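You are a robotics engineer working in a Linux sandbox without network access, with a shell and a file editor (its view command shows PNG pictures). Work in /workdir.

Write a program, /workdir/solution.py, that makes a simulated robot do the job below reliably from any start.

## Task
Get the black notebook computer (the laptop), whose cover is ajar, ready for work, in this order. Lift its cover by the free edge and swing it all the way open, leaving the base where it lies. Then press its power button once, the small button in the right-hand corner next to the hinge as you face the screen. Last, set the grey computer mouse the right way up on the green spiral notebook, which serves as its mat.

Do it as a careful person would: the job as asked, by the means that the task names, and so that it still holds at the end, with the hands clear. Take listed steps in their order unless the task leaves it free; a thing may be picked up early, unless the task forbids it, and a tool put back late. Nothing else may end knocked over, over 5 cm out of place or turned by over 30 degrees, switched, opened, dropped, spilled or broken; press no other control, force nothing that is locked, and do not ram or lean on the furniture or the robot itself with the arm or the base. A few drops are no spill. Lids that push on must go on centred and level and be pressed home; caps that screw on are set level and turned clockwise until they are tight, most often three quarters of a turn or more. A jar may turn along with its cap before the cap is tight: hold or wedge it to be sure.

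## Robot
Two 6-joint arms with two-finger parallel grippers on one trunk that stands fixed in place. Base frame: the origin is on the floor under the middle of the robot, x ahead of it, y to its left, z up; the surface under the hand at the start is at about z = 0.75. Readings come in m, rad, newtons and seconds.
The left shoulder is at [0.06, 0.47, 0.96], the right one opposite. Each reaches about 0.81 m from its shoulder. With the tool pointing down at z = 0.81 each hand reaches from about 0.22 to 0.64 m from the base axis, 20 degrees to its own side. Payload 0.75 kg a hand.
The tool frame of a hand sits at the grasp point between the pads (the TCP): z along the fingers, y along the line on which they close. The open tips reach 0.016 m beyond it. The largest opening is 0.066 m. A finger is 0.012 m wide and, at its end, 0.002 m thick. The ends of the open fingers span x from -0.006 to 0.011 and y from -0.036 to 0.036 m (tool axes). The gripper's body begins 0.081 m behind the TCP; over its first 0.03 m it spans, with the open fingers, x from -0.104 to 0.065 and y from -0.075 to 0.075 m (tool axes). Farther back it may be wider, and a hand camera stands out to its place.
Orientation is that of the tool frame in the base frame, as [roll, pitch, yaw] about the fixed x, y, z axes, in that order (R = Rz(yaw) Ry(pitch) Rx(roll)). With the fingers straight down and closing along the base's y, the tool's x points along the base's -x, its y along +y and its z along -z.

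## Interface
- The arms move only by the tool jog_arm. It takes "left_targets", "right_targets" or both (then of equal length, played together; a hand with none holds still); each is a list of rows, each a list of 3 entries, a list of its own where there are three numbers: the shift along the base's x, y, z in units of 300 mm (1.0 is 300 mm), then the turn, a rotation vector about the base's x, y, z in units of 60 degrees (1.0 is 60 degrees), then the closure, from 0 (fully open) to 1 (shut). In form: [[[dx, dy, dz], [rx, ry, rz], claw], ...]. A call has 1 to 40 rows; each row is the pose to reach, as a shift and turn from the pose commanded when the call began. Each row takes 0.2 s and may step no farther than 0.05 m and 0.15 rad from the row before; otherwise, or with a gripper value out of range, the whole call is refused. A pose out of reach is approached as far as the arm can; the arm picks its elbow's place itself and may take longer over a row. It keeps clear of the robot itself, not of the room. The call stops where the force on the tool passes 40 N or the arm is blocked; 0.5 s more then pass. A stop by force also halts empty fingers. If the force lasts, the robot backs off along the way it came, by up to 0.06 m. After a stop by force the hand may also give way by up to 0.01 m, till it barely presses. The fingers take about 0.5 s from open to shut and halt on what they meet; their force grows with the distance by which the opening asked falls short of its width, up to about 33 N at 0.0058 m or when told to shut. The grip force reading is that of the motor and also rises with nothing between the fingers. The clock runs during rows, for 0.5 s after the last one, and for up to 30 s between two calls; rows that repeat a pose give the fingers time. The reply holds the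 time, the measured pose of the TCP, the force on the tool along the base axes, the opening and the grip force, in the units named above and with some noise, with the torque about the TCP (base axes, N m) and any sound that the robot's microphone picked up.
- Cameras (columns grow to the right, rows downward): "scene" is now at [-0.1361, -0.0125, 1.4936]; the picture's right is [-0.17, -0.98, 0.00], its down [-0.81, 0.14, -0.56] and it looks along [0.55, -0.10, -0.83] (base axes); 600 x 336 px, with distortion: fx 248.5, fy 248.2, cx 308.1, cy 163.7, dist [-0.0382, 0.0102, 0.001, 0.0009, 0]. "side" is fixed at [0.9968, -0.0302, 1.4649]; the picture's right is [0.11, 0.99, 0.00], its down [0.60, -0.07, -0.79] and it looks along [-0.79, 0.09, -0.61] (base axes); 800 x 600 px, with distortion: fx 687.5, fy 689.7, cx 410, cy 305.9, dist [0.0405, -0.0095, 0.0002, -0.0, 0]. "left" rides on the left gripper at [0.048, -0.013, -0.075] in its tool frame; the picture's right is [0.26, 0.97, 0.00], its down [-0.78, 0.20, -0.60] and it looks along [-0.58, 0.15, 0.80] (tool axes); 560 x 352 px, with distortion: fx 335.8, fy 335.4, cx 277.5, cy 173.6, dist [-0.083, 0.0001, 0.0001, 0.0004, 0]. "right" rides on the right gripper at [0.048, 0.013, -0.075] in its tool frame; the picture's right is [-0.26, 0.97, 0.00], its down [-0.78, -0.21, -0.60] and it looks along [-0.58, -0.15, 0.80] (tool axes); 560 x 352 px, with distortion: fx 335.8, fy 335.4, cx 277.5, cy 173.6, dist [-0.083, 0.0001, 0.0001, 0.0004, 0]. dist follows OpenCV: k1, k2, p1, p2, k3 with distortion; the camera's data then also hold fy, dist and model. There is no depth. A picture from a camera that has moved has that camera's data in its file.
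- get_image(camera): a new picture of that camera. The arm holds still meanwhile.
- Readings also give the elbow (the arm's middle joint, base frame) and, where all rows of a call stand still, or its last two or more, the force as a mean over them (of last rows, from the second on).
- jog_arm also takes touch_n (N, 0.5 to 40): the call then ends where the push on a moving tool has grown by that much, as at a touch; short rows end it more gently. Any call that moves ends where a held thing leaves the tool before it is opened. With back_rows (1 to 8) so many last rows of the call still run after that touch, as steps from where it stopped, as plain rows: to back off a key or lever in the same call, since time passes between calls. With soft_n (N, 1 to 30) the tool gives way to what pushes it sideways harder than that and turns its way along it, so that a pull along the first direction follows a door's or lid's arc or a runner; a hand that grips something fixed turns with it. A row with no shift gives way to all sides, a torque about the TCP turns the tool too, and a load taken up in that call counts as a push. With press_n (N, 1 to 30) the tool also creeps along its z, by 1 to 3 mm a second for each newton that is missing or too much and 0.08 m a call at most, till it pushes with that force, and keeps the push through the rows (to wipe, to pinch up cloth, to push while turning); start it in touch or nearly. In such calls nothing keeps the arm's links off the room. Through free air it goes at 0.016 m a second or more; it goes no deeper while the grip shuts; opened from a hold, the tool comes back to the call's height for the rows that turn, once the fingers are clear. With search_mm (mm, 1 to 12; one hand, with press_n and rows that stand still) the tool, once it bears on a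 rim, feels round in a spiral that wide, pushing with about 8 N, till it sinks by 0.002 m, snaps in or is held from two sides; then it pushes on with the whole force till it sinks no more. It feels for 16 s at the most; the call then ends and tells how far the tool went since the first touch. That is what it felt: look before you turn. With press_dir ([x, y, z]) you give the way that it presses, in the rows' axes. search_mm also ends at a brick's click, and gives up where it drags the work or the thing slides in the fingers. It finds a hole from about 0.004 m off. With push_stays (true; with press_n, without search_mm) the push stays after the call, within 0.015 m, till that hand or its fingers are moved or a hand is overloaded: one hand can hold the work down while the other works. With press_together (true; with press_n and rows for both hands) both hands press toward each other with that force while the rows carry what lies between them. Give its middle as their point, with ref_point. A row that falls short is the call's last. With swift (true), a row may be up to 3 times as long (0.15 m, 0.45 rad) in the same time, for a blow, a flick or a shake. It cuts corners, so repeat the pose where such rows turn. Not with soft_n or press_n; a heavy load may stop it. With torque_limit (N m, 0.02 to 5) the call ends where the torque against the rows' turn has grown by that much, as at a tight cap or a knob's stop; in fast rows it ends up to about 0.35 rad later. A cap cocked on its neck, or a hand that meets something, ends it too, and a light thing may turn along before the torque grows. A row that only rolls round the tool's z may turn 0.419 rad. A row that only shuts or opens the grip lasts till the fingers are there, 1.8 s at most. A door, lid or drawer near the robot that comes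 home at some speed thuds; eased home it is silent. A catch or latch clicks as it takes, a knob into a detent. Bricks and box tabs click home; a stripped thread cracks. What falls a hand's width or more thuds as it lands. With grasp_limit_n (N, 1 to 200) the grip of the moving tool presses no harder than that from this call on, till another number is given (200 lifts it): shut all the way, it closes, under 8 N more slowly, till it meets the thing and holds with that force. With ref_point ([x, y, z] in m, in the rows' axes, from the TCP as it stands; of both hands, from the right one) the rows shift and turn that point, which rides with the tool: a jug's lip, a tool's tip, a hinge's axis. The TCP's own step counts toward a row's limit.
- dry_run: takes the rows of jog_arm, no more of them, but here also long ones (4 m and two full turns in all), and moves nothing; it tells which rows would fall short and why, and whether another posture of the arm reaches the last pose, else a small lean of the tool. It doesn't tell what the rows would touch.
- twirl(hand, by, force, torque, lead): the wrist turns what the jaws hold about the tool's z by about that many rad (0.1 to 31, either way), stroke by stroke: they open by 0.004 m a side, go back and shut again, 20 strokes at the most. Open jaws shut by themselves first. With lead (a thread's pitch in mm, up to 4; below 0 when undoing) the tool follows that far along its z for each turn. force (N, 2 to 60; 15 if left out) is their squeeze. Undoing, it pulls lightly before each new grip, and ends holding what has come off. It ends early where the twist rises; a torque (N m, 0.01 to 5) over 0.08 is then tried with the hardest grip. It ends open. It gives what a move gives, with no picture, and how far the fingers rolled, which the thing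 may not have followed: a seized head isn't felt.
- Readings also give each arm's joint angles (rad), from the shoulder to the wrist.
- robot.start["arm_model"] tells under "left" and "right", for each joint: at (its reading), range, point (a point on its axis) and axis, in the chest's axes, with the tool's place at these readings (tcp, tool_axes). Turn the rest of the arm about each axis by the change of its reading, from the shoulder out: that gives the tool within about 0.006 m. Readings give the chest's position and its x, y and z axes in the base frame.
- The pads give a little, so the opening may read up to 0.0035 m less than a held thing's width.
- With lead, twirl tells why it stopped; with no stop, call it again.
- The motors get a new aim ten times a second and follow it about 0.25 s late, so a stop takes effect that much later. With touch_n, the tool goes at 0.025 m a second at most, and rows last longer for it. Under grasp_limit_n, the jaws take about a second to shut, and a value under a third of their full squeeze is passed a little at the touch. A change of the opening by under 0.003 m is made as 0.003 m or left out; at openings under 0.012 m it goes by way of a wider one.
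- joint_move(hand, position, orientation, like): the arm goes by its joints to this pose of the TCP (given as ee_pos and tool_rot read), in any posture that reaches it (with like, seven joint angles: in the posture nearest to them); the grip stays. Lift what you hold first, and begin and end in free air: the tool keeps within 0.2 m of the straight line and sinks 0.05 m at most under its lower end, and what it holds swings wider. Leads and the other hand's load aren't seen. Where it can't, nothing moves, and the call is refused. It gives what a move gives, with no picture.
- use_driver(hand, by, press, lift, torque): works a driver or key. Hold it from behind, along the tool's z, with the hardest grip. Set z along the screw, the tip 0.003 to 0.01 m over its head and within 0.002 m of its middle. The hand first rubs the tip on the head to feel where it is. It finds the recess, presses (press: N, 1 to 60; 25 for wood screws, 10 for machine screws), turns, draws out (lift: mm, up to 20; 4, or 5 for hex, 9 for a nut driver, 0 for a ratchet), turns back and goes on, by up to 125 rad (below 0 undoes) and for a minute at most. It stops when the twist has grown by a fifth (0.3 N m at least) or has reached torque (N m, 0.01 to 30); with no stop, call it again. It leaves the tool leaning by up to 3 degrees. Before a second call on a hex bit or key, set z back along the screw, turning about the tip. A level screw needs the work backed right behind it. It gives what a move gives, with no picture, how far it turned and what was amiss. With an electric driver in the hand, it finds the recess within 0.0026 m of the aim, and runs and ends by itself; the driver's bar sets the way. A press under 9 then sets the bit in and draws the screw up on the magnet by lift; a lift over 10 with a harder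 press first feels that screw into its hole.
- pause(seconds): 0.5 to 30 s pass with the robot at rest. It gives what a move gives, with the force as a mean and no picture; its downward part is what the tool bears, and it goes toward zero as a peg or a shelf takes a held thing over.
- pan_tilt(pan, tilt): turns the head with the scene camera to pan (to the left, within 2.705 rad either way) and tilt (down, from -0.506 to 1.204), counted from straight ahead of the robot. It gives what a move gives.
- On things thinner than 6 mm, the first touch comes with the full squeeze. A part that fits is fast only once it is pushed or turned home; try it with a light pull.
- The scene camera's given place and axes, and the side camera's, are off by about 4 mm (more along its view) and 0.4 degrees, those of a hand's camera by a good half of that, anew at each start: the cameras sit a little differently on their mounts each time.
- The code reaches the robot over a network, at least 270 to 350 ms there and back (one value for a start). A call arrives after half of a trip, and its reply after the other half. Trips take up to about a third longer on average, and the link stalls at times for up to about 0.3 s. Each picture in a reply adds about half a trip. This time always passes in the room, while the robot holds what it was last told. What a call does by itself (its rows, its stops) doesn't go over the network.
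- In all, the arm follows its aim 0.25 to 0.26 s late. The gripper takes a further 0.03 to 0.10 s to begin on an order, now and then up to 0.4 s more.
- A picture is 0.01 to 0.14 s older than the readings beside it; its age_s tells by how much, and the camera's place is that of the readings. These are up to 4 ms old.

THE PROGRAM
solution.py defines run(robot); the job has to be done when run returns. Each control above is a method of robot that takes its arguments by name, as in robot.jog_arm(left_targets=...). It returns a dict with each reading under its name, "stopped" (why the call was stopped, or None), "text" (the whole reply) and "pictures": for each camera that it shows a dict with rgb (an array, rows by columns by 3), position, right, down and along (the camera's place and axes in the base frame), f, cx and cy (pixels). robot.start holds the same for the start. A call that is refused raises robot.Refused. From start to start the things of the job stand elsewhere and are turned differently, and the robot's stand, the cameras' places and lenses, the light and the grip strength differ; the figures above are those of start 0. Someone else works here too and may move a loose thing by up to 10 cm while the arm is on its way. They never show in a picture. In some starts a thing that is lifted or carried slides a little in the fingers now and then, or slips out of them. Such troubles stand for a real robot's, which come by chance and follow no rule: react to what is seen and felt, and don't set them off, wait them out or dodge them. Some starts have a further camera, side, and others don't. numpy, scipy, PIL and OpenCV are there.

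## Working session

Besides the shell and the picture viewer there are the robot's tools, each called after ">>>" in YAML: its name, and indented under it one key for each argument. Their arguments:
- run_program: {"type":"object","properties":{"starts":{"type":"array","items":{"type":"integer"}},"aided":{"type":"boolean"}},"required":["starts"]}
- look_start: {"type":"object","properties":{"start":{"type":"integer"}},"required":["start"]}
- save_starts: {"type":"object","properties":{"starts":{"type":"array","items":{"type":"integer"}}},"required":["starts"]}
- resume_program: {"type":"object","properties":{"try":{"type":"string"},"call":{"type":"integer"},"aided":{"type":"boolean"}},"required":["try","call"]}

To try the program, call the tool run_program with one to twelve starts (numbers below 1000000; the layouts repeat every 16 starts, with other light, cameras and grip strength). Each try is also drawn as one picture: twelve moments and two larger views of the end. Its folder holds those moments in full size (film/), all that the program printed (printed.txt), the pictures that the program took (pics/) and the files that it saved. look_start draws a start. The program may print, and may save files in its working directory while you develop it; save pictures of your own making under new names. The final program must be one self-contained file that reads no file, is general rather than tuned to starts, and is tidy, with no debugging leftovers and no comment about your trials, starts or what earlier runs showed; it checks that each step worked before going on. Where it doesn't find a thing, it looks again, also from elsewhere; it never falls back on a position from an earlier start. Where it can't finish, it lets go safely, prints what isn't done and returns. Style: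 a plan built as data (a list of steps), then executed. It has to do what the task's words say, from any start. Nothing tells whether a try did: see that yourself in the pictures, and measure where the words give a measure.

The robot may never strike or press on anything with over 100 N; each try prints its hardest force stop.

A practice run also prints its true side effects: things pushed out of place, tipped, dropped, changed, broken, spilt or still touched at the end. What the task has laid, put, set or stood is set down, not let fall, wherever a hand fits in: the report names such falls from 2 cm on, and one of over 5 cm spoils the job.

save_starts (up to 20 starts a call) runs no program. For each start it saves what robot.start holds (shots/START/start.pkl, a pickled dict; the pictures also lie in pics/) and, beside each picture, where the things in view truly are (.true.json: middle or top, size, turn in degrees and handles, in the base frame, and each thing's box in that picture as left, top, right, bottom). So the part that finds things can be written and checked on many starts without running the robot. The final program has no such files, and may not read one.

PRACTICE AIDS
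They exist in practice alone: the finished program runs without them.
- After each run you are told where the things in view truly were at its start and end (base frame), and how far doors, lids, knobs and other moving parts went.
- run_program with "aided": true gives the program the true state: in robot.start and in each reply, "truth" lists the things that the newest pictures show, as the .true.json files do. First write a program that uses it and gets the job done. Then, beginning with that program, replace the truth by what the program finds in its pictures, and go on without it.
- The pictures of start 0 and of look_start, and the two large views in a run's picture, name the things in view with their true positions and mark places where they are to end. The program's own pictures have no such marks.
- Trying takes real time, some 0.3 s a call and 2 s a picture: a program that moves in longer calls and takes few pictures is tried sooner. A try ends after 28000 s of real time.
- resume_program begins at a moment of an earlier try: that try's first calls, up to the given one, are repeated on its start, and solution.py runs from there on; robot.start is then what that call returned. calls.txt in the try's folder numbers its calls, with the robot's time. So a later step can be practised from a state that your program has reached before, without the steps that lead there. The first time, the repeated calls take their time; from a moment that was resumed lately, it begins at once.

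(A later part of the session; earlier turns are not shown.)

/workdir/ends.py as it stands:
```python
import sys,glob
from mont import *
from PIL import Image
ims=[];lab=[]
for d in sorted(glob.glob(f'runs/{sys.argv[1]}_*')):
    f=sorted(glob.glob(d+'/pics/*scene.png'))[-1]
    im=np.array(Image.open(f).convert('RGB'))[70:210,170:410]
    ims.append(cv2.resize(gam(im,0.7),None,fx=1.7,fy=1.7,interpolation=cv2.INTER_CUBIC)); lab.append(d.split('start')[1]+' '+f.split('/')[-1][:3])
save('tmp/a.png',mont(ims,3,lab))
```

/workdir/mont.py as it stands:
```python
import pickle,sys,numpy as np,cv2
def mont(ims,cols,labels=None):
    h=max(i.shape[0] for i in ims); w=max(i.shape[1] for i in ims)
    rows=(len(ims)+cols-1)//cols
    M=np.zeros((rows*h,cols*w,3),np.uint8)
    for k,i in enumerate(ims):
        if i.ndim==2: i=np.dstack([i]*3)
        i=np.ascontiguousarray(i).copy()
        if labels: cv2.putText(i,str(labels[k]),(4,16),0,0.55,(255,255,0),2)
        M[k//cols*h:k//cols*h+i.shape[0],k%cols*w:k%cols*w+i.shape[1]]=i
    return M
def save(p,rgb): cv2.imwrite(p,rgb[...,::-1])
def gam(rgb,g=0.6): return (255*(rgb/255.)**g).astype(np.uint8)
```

View /workdir/tmp/a.png

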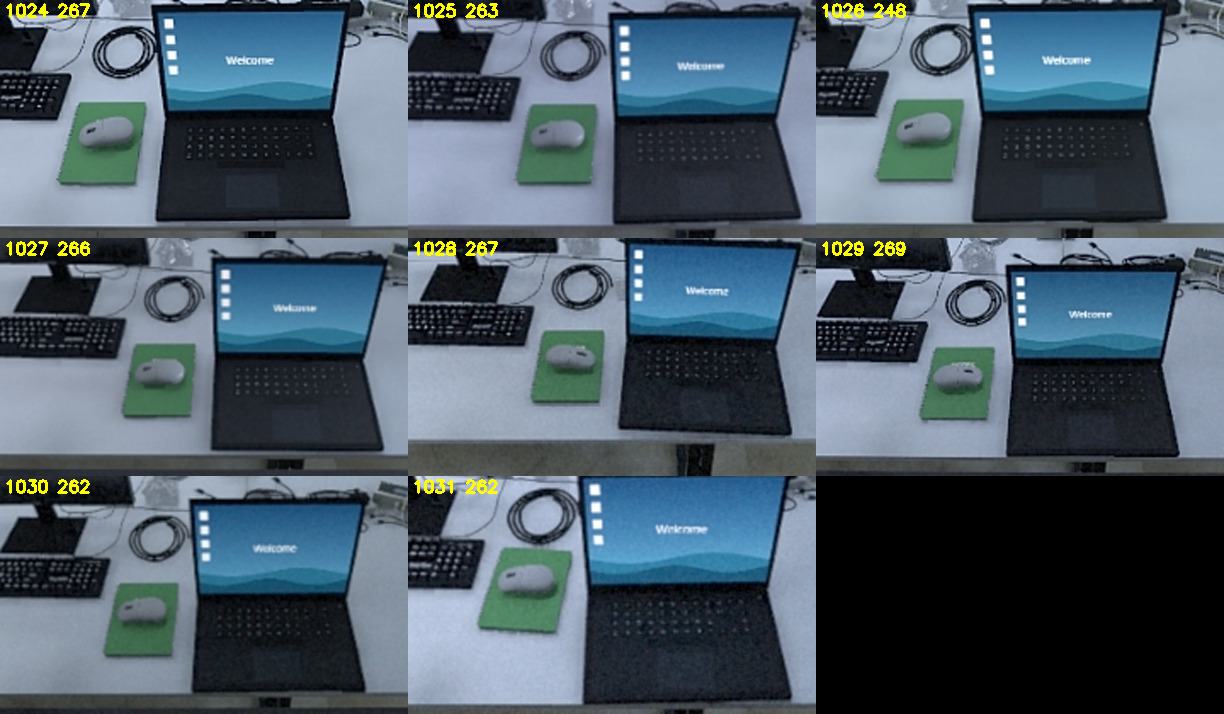

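>>> run_program:
  starts: [1032,1033,1034,1035,1036,1037,1038,1039]

```text
start 1032: the program ran to its end; ended at 364 s after 234 calls; force stops 0; side effects: none; picture: runs/053_start1032/film.png
truly, at the start (base frame, m): laptop lid middle [0.382, -0.08, 0.813], turned to 19.9 degrees (shut 0.0, open 105.0); computer mouse middle [0.295, 0.2, 0.769], turned 0.0 degrees; notebook middle [0.459, 0.221, 0.756], turned 96.0 degrees; laptop middle [0.375, -0.08, 0.76], turned 90.0 degrees
truly, at the end (base frame, m): laptop lid middle [0.523, -0.081, 0.887], turned to 105.0 degrees (shut 0.0, open 105.0); laptop power button middle [0.474, -0.24, 0.766], slid to -0.0 (shut 0.0, open 0.002); computer mouse middle [0.456, 0.221, 0.782], turned -1.0 degrees; notebook middle [0.459, 0.221, 0.756], turned 96.0 degrees; right Ctrl key middle [0.527, 0.493, 0.772], slid to -0.0 (shut 0.0, open 0.004); number pad 0 key middle [0.525, 0.397, 0.772], slid to -0.0 (shut 0.0, open 0.004); Fn key middle [0.529, 0.539, 0.772], slid to -0.0 (shut 0.0, open 0.004); number pad dot key middle [0.524, 0.369, 0.772], slid to -0.0 (shut 0.0, open 0.004); right Shift key middle [0.547, 0.506, 0.772], slid to -0.0 (shut 0.0, open 0.004); number pad 2 key middle [0.543, 0.387, 0.772], slid to -0.0 (shut 0.0, open 0.004); number pad Enter key middle [0.533, 0.35, 0.772], slid to -0.0 (shut 0.0, open 0.004); number pad 3 key middle [0.543, 0.368, 0.772], slid to -0.0 (shut 0.0, open 0.004); Enter key middle [0.565, 0.501, 0.772], slid to -0.0 (shut 0.0, open 0.004); bottle cap middle [0.59, -0.74, 0.966], turned -90.0 degrees; number pad 6 key middle [0.562, 0.368, 0.772], slid to -0.0 (shut 0.0, open 0.004); Space key middle [0.531, 0.633, 0.772], slid to -0.0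 (shut 0.0, open 0.004)
truly, parts that move: laptop lid turns from 0 (shut) to 105 (open) degrees: 19.9 at the start, 19.6 to 105 on the way, 105 at the end; number pad 0 key slides from 0 (shut) to 4 (open) mm: -0 at the start, -0 to -0 on the way, -0 at the end; number pad dot key slides from 0 (shut) to 4 (open) mm: -0 at the start, -0 to -0 on the way, -0 at the end; Up key slides from 0 (shut) to 4 (open) mm: -0 at the start, -0 to -0 on the way, -0 at the end; right Shift key slides from 0 (shut) to 4 (open) mm: -0 at the start, -0 to -0 on the way, -0 at the end; number pad 2 key slides from 0 (shut) to 4 (open) mm: -0 at the start, -0 to -0 on the way, -0 at the end; number pad Enter key slides from 0 (shut) to 4 (open) mm: -0 at the start, -0 to -0 on the way, -0 at the end; number pad 3 key slides from 0 (shut) to 4 (open) mm: -0 at the start, -0 to -0 on the way, -0 at the end
All steps are done.

start 1033: the program ran to its end; ended at 370 s after 229 calls; force stops 0; side effects: none; picture: runs/053_start1033/film.png
truly, at the start (base frame, m): laptop lid middle [0.382, -0.08, 0.813], turned to 20.0 degrees (shut 0.0, open 105.0); computer mouse middle [0.283, 0.224, 0.769], turned 7.0 degrees; notebook middle [0.44, 0.203, 0.756], turned 90.0 degrees; laptop middle [0.375, -0.08, 0.76], turned 90.0 degrees
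truly, at the end (base frame, m): laptop lid middle [0.527, -0.088, 0.887], turned to 105.0 degrees (shut 0.0, open 105.0); laptop power button middle [0.472, -0.245, 0.766], slid to -0.0 (shut 0.0, open 0.002); computer mouse middle [0.439, 0.201, 0.782], turned 8.0 degrees; notebook middle [0.441, 0.203, 0.756], turned 90.0 degrees; Left key middle [0.527, 0.467, 0.772], slid to -0.0 (shut 0.0, open 0.004); Down key middle [0.526, 0.448, 0.772], slid to -0.0 (shut 0.0, open 0.004); Right key middle [0.526, 0.43, 0.772], slid to -0.0 (shut 0.0, open 0.004); right Ctrl key middle [0.527, 0.493, 0.772], slid to -0.0 (shut 0.0, open 0.004); Menu key middle [0.528, 0.516, 0.772], slid to -0.0 (shut 0.0, open 0.004); number pad 0 key middle [0.525, 0.397, 0.772], slid to -0.0 (shut 0.0, open 0.004); Fn key middle [0.529, 0.54, 0.772], slid to -0.0 (shut 0.0, open 0.004); number pad dot key middle [0.524, 0.369, 0.772], slid to -0.0 (shut 0.0, open 0.004); right Alt key middle [0.529, 0.563, 0.772], slid to -0.0 (shut 0.0, open 0.004); right Shift key middle [0.546, 0.506, 0.772], slid to -0.0 (shut 0.0, open 0.004); number pad 1 key middle [0.544, 0.406, 0.772], slid to -0.0 (shut 0.0, open 0.004); number pad 2 key middle [0.543, 0.387, 0.772], slid to -0.0 (shut 0.0, open 0.004)
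truly, parts that move: laptop lid turns from 0 (shut) to 105 (open) degrees: 20 at the start, 19.8 to 105 on the way, 105 at the end; Down key slides from 0 (shut) to 4 (open) mm: -0 at the start, -0 to -0 on the way, -0 at the end; Right key slides from 0 (shut) to 4 (open) mm: -0 at the start, -0 to -0 on the way, -0 at the end; right Ctrl key slides from 0 (shut) to 4 (open) mm: -0 at the start, -0 to -0 on the way, -0 at the end; Menu key slides from 0 (shut) to 4 (open) mm: -0 at the start, -0 to -0 on the way, -0 at the end; number pad 0 key slides from 0 (shut) to 4 (open) mm: -0 at the start, -0 to -0 on the way, -0 at the end; Fn key slides from 0 (shut) to 4 (open) mm: -0 at the start, -0 to -0 on the way, -0 at the end; number pad dot key slides from 0 (shut) to 4 (open) mm: -0 at the start, -0 to -0 on the way, -0 at the end
All steps are done.

start 1034: the program ran to its end; ended at 364 s after 230 calls; force stops 0; side effects: none; picture: runs/053_start1034/film.png
truly, at the start (base frame, m): laptop lid middle [0.382, -0.08, 0.813], turned to 20.0 degrees (shut 0.0, open 105.0); computer mouse middle [0.295, 0.2, 0.769], turned 0.0 degrees; notebook middle [0.462, 0.215, 0.756], turned -102.0 degrees; laptop middle [0.375, -0.08, 0.76], turned 90.0 degrees
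truly, at the end (base frame, m): laptop lid middle [0.525, -0.081, 0.887], turned to 105.0 degrees (shut 0.0, open 105.0); laptop power button middle [0.472, -0.24, 0.766], slid to -0.0 (shut 0.0, open 0.002); computer mouse middle [0.46, 0.209, 0.782], turned 2.0 degrees; notebook middle [0.463, 0.215, 0.756], turned -102.0 degrees; Left key middle [0.527, 0.467, 0.772], slid to -0.0 (shut 0.0, open 0.004); Down key middle [0.526, 0.448, 0.772], slid to -0.0 (shut 0.0, open 0.004); right Ctrl key middle [0.527, 0.493, 0.772], slid to -0.0 (shut 0.0, open 0.004); Right key middle [0.526, 0.43, 0.772], slid to -0.0 (shut 0.0, open 0.004); Menu key middle [0.528, 0.516, 0.772], slid to -0.0 (shut 0.0, open 0.004); number pad 0 key middle [0.525, 0.397, 0.772], slid to -0.0 (shut 0.0, open 0.004); Fn key middle [0.529, 0.54, 0.772], slid to -0.0 (shut 0.0, open 0.004); Up key middle [0.545, 0.448, 0.772], slid to -0.0 (shut 0.0, open 0.004); number pad dot key middle [0.524, 0.369, 0.772], slid to -0.0 (shut 0.0, open 0.004); right Alt key middle [0.529, 0.563, 0.772], slid to -0.0 (shut 0.0, open 0.004); right Shift key middle [0.546, 0.506, 0.772], slid to -0.0 (shut 0.0, open 0.004); number pad 1 key middle [0.544, 0.406, 0.772], slid to -0.0 (shut 0.0, open 0.004)
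truly, parts that move: laptop lid turns from 0 (shut) to 105 (open) degrees: 20 at the start, 19.8 to 105 on the way, 105 at the end; Left key slides from 0 (shut) to 4 (open) mm: -0 at the start, -0 to -0 on the way, -0 at the end; Down key slides from 0 (shut) to 4 (open) mm: -0 at the start, -0 to -0 on the way, -0 at the end; right Ctrl key slides from 0 (shut) to 4 (open) mm: -0 at the start, -0 to -0 on the way, -0 at the end; Right key slides from 0 (shut) to 4 (open) mm: -0 at the start, -0 to -0 on the way, -0 at the end; Menu key slides from 0 (shut) to 4 (open) mm: -0 at the start, -0 to -0 on the way, -0 at the end; number pad 0 key slides from 0 (shut) to 4 (open) mm: -0 at the start, -0 to -0 on the way, -0 at the end; Fn key slides from 0 (shut) to 4 (open) mm: -0 at the start, -0 to -0 on the way, -0 at the end
All steps are done.

start 1035: the program ran to its end; ended at 376 s after 236 calls; force stops 0; side effects: none; picture: runs/053_start1035/film.png
truly, at the start (base frame, m): laptop lid middle [0.382, -0.08, 0.813], turned to 19.9 degrees (shut 0.0, open 105.0); computer mouse middle [0.295, 0.2, 0.769], turned 0.0 degrees; notebook middle [0.471, 0.2, 0.756], turned 90.0 degrees; laptop middle [0.375, -0.08, 0.76], turned 90.0 degrees
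truly, at the end (base frame, m): laptop lid middle [0.527, -0.081, 0.887], turned to 105.0 degrees (shut 0.0, open 105.0); laptop power button middle [0.477, -0.24, 0.766], slid to -0.0 (shut 0.0, open 0.002); computer mouse middle [0.472, 0.196, 0.782], turned 5.0 degrees; notebook middle [0.471, 0.2, 0.756], turned 91.0 degrees; Left key middle [0.527, 0.467, 0.772], slid to -0.0 (shut 0.0, open 0.004); Down key middle [0.526, 0.448, 0.772], slid to -0.0 (shut 0.0, open 0.004); right Ctrl key middle [0.527, 0.493, 0.772], slid to -0.0 (shut 0.0, open 0.004); Right key middle [0.526, 0.43, 0.772], slid to -0.0 (shut 0.0, open 0.004); Menu key middle [0.528, 0.516, 0.772], slid to -0.0 (shut 0.0, open 0.004); number pad 0 key middle [0.525, 0.397, 0.772], slid to -0.0 (shut 0.0, open 0.004); Fn key middle [0.529, 0.539, 0.772], slid to -0.0 (shut 0.0, open 0.004); Up key middle [0.545, 0.448, 0.772], slid to -0.0 (shut 0.0, open 0.004); number pad dot key middle [0.524, 0.369, 0.772], slid to -0.0 (shut 0.0, open 0.004); right Alt key middle [0.529, 0.563, 0.772], slid to -0.0 (shut 0.0, open 0.004); right Shift key middle [0.547, 0.506, 0.772], slid to -0.0 (shut 0.0, open 0.004); number pad 1 key middle [0.544, 0.406, 0.772], slid to -0.0 (shut 0.0, open 0.004)
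truly, parts that move: laptop lid turns from 0 (shut) to 105 (open) degrees: 19.9 at the start, 19.7 to 105 on the way, 105 at the end; Left key slides from 0 (shut) to 4 (open) mm: -0 at the start, -0 to -0 on the way, -0 at the end; Down key slides from 0 (shut) to 4 (open) mm: -0 at the start, -0 to -0 on the way, -0 at the end; right Ctrl key slides from 0 (shut) to 4 (open) mm: -0 at the start, -0 to -0 on the way, -0 at the end; Right key slides from 0 (shut) to 4 (open) mm: -0 at the start, -0 to -0 on the way, -0 at the end; Menu key slides from 0 (shut) to 4 (open) mm: -0 at the start, -0 to -0 on the way, -0 at the end; number pad 0 key slides from 0 (shut) to 4 (open) mm: -0 at the start, -0 to -0 on the way, -0 at the end; Fn key slides from 0 (shut) to 4 (open) mm: -0 at the start, -0 to -0 on the way, -0 at the end
All steps are done.

start 1036: the program ran to its end; ended at 381 s after 243 calls; force stops 0; side effects: none; picture: runs/053_start1036/film.png
truly, at the start (base frame, m): laptop lid middle [0.332, -0.13, 0.813], turned to 20.0 degrees (shut 0.0, open 105.0); computer mouse middle [0.236, 0.2, 0.769], turned 14.0 degrees; notebook middle [0.409, 0.181, 0.756], turned 89.0 degrees; laptop middle [0.325, -0.13, 0.76], turned 90.0 degrees
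truly, at the end (base frame, m): laptop lid middle [0.475, -0.131, 0.887], turned to 105.0 degrees (shut 0.0, open 105.0); laptop power button middle [0.426, -0.29, 0.766], slid to -0.0 (shut 0.0, open 0.002); computer mouse middle [0.411, 0.183, 0.782], turned 13.0 degrees; notebook middle [0.409, 0.181, 0.756], turned 89.0 degrees; Menu key middle [0.478, 0.466, 0.772], slid to -0.0 (shut 0.0, open 0.004); right Ctrl key middle [0.477, 0.443, 0.772], slid to -0.0 (shut 0.0, open 0.004); Fn key middle [0.479, 0.49, 0.772], slid to -0.0 (shut 0.0, open 0.004); Left key middle [0.477, 0.417, 0.772], slid to -0.0 (shut 0.0, open 0.004); right Alt key middle [0.479, 0.513, 0.772], slid to -0.0 (shut 0.0, open 0.004); Down key middle [0.476, 0.398, 0.772], slid to -0.0 (shut 0.0, open 0.004); right Shift key middle [0.496, 0.456, 0.772], slid to -0.0 (shut 0.0, open 0.004); Right key middle [0.476, 0.38, 0.772], slid to -0.0 (shut 0.0, open 0.004); Up key middle [0.495, 0.398, 0.772], slid to -0.0 (shut 0.0, open 0.004); number pad 0 key middle [0.475, 0.347, 0.772], slid to -0.0 (shut 0.0, open 0.004); Space key middle [0.481, 0.583, 0.772], slid to -0.0 (shut 0.0, open 0.004); Enter key middle [0.515, 0.451, 0.772], slid to -0.0 (shut 0.0, open 0.004)
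truly, parts that move: laptop lid turns from 0 (shut) to 105 (open) degrees: 20 at the start, 19.8 to 105 on the way, 105 at the end; Menu key slides from 0 (shut) to 4 (open) mm: -0 at the start, -0 to -0 on the way, -0 at the end; right Ctrl key slides from 0 (shut) to 4 (open) mm: -0 at the start, -0 to -0 on the way, -0 at the end; Fn key slides from 0 (shut) to 4 (open) mm: -0 at the start, -0 to -0 on the way, -0 at the end; Left key slides from 0 (shut) to 4 (open) mm: -0 at the start, -0 to -0 on the way, -0 at the end; right Alt key slides from 0 (shut) to 4 (open) mm: -0 at the start, -0 to -0 on the way, -0 at the end; Down key slides from 0 (shut) to 4 (open) mm: -0 at the start, -0 to -0 on the way, -0 at the end; Right key slides from 0 (shut) to 4 (open) mm: -0 at the start, -0 to -0 on the way, -0 at the end
All steps are done.

start 1037: the program ran to its end; ended at 354 s after 223 calls; force stops 0; side effects: none; picture: runs/053_start1037/film.png
truly, at the start (base frame, m): laptop lid middle [0.332, -0.13, 0.812], turned to 19.8 degrees (shut 0.0, open 105.0); computer mouse middle [0.245, 0.15, 0.769], turned 0.0 degrees; notebook middle [0.41, 0.169, 0.756], turned 98.0 degrees; laptop middle [0.325, -0.13, 0.76], turned 90.0 degrees
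truly, at the end (base frame, m): laptop lid middle [0.472, -0.127, 0.887], turned to 105.0 degrees (shut 0.0, open 105.0); laptop power button middle [0.425, -0.287, 0.766], slid to -0.0 (shut 0.0, open 0.002); computer mouse middle [0.405, 0.177, 0.782], turned 0.0 degrees; notebook middle [0.41, 0.169, 0.756], turned 98.0 degrees; Menu key middle [0.478, 0.466, 0.772], slid to -0.0 (shut 0.0, open 0.004); right Ctrl key middle [0.477, 0.443, 0.772], slid to -0.0 (shut 0.0, open 0.004); Fn key middle [0.479, 0.49, 0.772], slid to -0.0 (shut 0.0, open 0.004); right Alt key middle [0.479, 0.513, 0.772], slid to -0.0 (shut 0.0, open 0.004); right Shift key middle [0.496, 0.456, 0.772], slid to -0.0 (shut 0.0, open 0.004); number pad 0 key middle [0.475, 0.347, 0.772], slid to -0.0 (shut 0.0, open 0.004); Enter key middle [0.515, 0.451, 0.772], slid to -0.0 (shut 0.0, open 0.004); Space key middle [0.481, 0.583, 0.772], slid to -0.0 (shut 0.0, open 0.004); number pad dot key middle [0.474, 0.319, 0.772], slid to -0.0 (shut 0.0, open 0.004); backslash key middle [0.534, 0.444, 0.772], slid to -0.0 (shut 0.0, open 0.004); number pad Enter key middle [0.483, 0.3, 0.772], slid to -0.0 (shut 0.0, open 0.004); keyboard middle [0.528, 0.5, 0.757], turned -92.0 degrees
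truly, parts that move: laptop lid turns from 0 (shut) to 105 (open) degrees: 19.8 at the start, 19.5 to 105 on the way, 105 at the end; Menu key slides from 0 (shut) to 4 (open) mm: -0 at the start, -0 to -0 on the way, -0 at the end; right Ctrl key slides from 0 (shut) to 4 (open) mm: -0 at the start, -0 to -0 on the way, -0 at the end; Fn key slides from 0 (shut) to 4 (open) mm: -0 at the start, -0 to -0 on the way, -0 at the end; right Alt key slides from 0 (shut) to 4 (open) mm: -0 at the start, -0 to -0 on the way, -0 at the end; right Shift key slides from 0 (shut) to 4 (open) mm: -0 at the start, -0 to -0 on the way, -0 at the end; number pad 0 key slides from 0 (shut) to 4 (open) mm: -0 at the start, -0 to -0 on the way, -0 at the end; Enter key slides from 0 (shut) to 4 (open) mm: -0 at the start, -0 to -0 on the way, -0 at the end
All steps are done.

start 1038: the program ran to its end; ended at 372 s after 237 calls; force stops 0; side effects: none; picture: runs/053_start1038/film.png
truly, at the start (base frame, m): laptop lid middle [0.382, -0.08, 0.813], turned to 20.0 degrees (shut 0.0, open 105.0); computer mouse middle [0.277, 0.212, 0.769], turned -177.0 degrees; notebook middle [0.445, 0.22, 0.756], turned -90.0 degrees; laptop middle [0.375, -0.08, 0.76], turned 90.0 degrees
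truly, at the end (base frame, m): laptop lid middle [0.524, -0.084, 0.887], turned to 105.0 degrees (shut 0.0, open 105.0); laptop power button middle [0.471, -0.242, 0.766], slid to -0.0 (shut 0.0, open 0.002); computer mouse middle [0.446, 0.217, 0.782], turned -173.0 degrees; notebook middle [0.445, 0.22, 0.756], turned -90.0 degrees; Left key middle [0.527, 0.467, 0.772], slid to -0.0 (shut 0.0, open 0.004); Down key middle [0.526, 0.448, 0.772], slid to -0.0 (shut 0.0, open 0.004); Right key middle [0.526, 0.43, 0.772], slid to -0.0 (shut 0.0, open 0.004); right Ctrl key middle [0.527, 0.493, 0.772], slid to -0.0 (shut 0.0, open 0.004); Menu key middle [0.528, 0.516, 0.772], slid to -0.0 (shut 0.0, open 0.004); number pad 0 key middle [0.525, 0.397, 0.772], slid to -0.0 (shut 0.0, open 0.004); Fn key middle [0.529, 0.54, 0.772], slid to -0.0 (shut 0.0, open 0.004); number pad dot key middle [0.524, 0.369, 0.772], slid to -0.0 (shut 0.0, open 0.004); Up key middle [0.545, 0.448, 0.772], slid to -0.0 (shut 0.0, open 0.004); right Alt key middle [0.529, 0.563, 0.772], slid to -0.0 (shut 0.0, open 0.004); right Shift key middle [0.546, 0.506, 0.772], slid to -0.0 (shut 0.0, open 0.004); number pad 1 key middle [0.544, 0.406, 0.772], slid to -0.0 (shut 0.0, open 0.004)
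truly, parts that move: laptop lid turns from 0 (shut) to 105 (open) degrees: 20 at the start, 19.8 to 105 on the way, 105 at the end; Left key slides from 0 (shut) to 4 (open) mm: -0 at the start, -0 to -0 on the way, -0 at the end; Down key slides from 0 (shut) to 4 (open) mm: -0 at the start, -0 to -0 on the way, -0 at the end; Right key slides from 0 (shut) to 4 (open) mm: -0 at the start, -0 to -0 on the way, -0 at the end; right Ctrl key slides from 0 (shut) to 4 (open) mm: -0 at the start, -0 to -0 on the way, -0 at the end; Menu key slides from 0 (shut) to 4 (open) mm: -0 at the start, -0 to -0 on the way, -0 at the end; number pad 0 key slides from 0 (shut) to 4 (open) mm: -0 at the start, -0 to -0 on the way, -0 at the end; Fn key slides from 0 (shut) to 4 (open) mm: -0 at the start, -0 to -0 on the way, -0 at the end
All steps are done.

start 1039: the program ran to its end; ended at 352 s after 224 calls; force stops 0; side effects: none; picture: runs/053_start1039/film.png
truly, at the start (base frame, m): laptop lid middle [0.382, -0.03, 0.813], turned to 19.9 degrees (shut 0.0, open 105.0); computer mouse middle [0.287, 0.228, 0.769], turned 1.0 degrees; notebook middle [0.445, 0.27, 0.756], turned -90.0 degrees; laptop middle [0.375, -0.03, 0.76], turned 90.0 degrees
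truly, at the end (base frame, m): laptop lid middle [0.523, -0.032, 0.887], turned to 105.0 degrees (shut 0.0, open 105.0); laptop power button middle [0.47, -0.191, 0.766], slid to -0.0 (shut 0.0, open 0.002); computer mouse middle [0.446, 0.265, 0.782], turned 5.0 degrees; notebook middle [0.445, 0.27, 0.756], turned -90.0 degrees; number pad 0 key middle [0.525, 0.447, 0.772], slid to -0.0 (shut 0.0, open 0.004); right Ctrl key middle [0.527, 0.543, 0.772], slid to -0.0 (shut 0.0, open 0.004); number pad Enter key middle [0.533, 0.4, 0.772], slid to -0.0 (shut 0.0, open 0.004); Menu key middle [0.528, 0.566, 0.772], slid to -0.0 (shut 0.0, open 0.004); Fn key middle [0.529, 0.59, 0.772], slid to -0.0 (shut 0.0, open 0.004); right Shift key middle [0.546, 0.556, 0.772], slid to -0.0 (shut 0.0, open 0.004); right Alt key middle [0.529, 0.613, 0.772], slid to -0.0 (shut 0.0, open 0.004); Enter key middle [0.565, 0.551, 0.772], slid to -0.0 (shut 0.0, open 0.004); number pad plus key middle [0.57, 0.399, 0.772], slid to -0.0 (shut 0.0, open 0.004); backslash key middle [0.584, 0.544, 0.772], slid to -0.0 (shut 0.0, open 0.004); empty water bottle middle [0.59, -0.69, 0.86], turned -90.0 degrees; backspace key middle [0.602, 0.548, 0.772], slid to -0.0 (shut 0.0, open 0.004)
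truly, parts that move: laptop lid turns from 0 (shut) to 105 (open) degrees: 19.9 at the start, 19.7 to 105 on the way, 105 at the end; number pad 0 key slides from 0 (shut) to 4 (open) mm: -0 at the start, -0 to -0 on the way, -0 at the end; Right key slides from 0 (shut) to 4 (open) mm: -0 at the start, -0 to -0 on the way, -0 at the end; right Ctrl key slides from 0 (shut) to 4 (open) mm: -0 at the start, -0 to -0 on the way, -0 at the end; number pad Enter key slides from 0 (shut) to 4 (open) mm: -0 at the start, -0 to -0 on the way, -0 at the end; Menu key slides from 0 (shut) to 4 (open) mm: -0 at the start, -0 to -0 on the way, -0 at the end; Fn key slides from 0 (shut) to 4 (open) mm: -0 at the start, -0 to -0 on the way, -0 at the end; right Shift key slides from 0 (shut) to 4 (open) mm: -0 at the start, -0 to -0 on the way, -0 at the end
All steps are done.
```

```bash
cd /workdir && python3 ends.py 053
```

```text
(no output)
```

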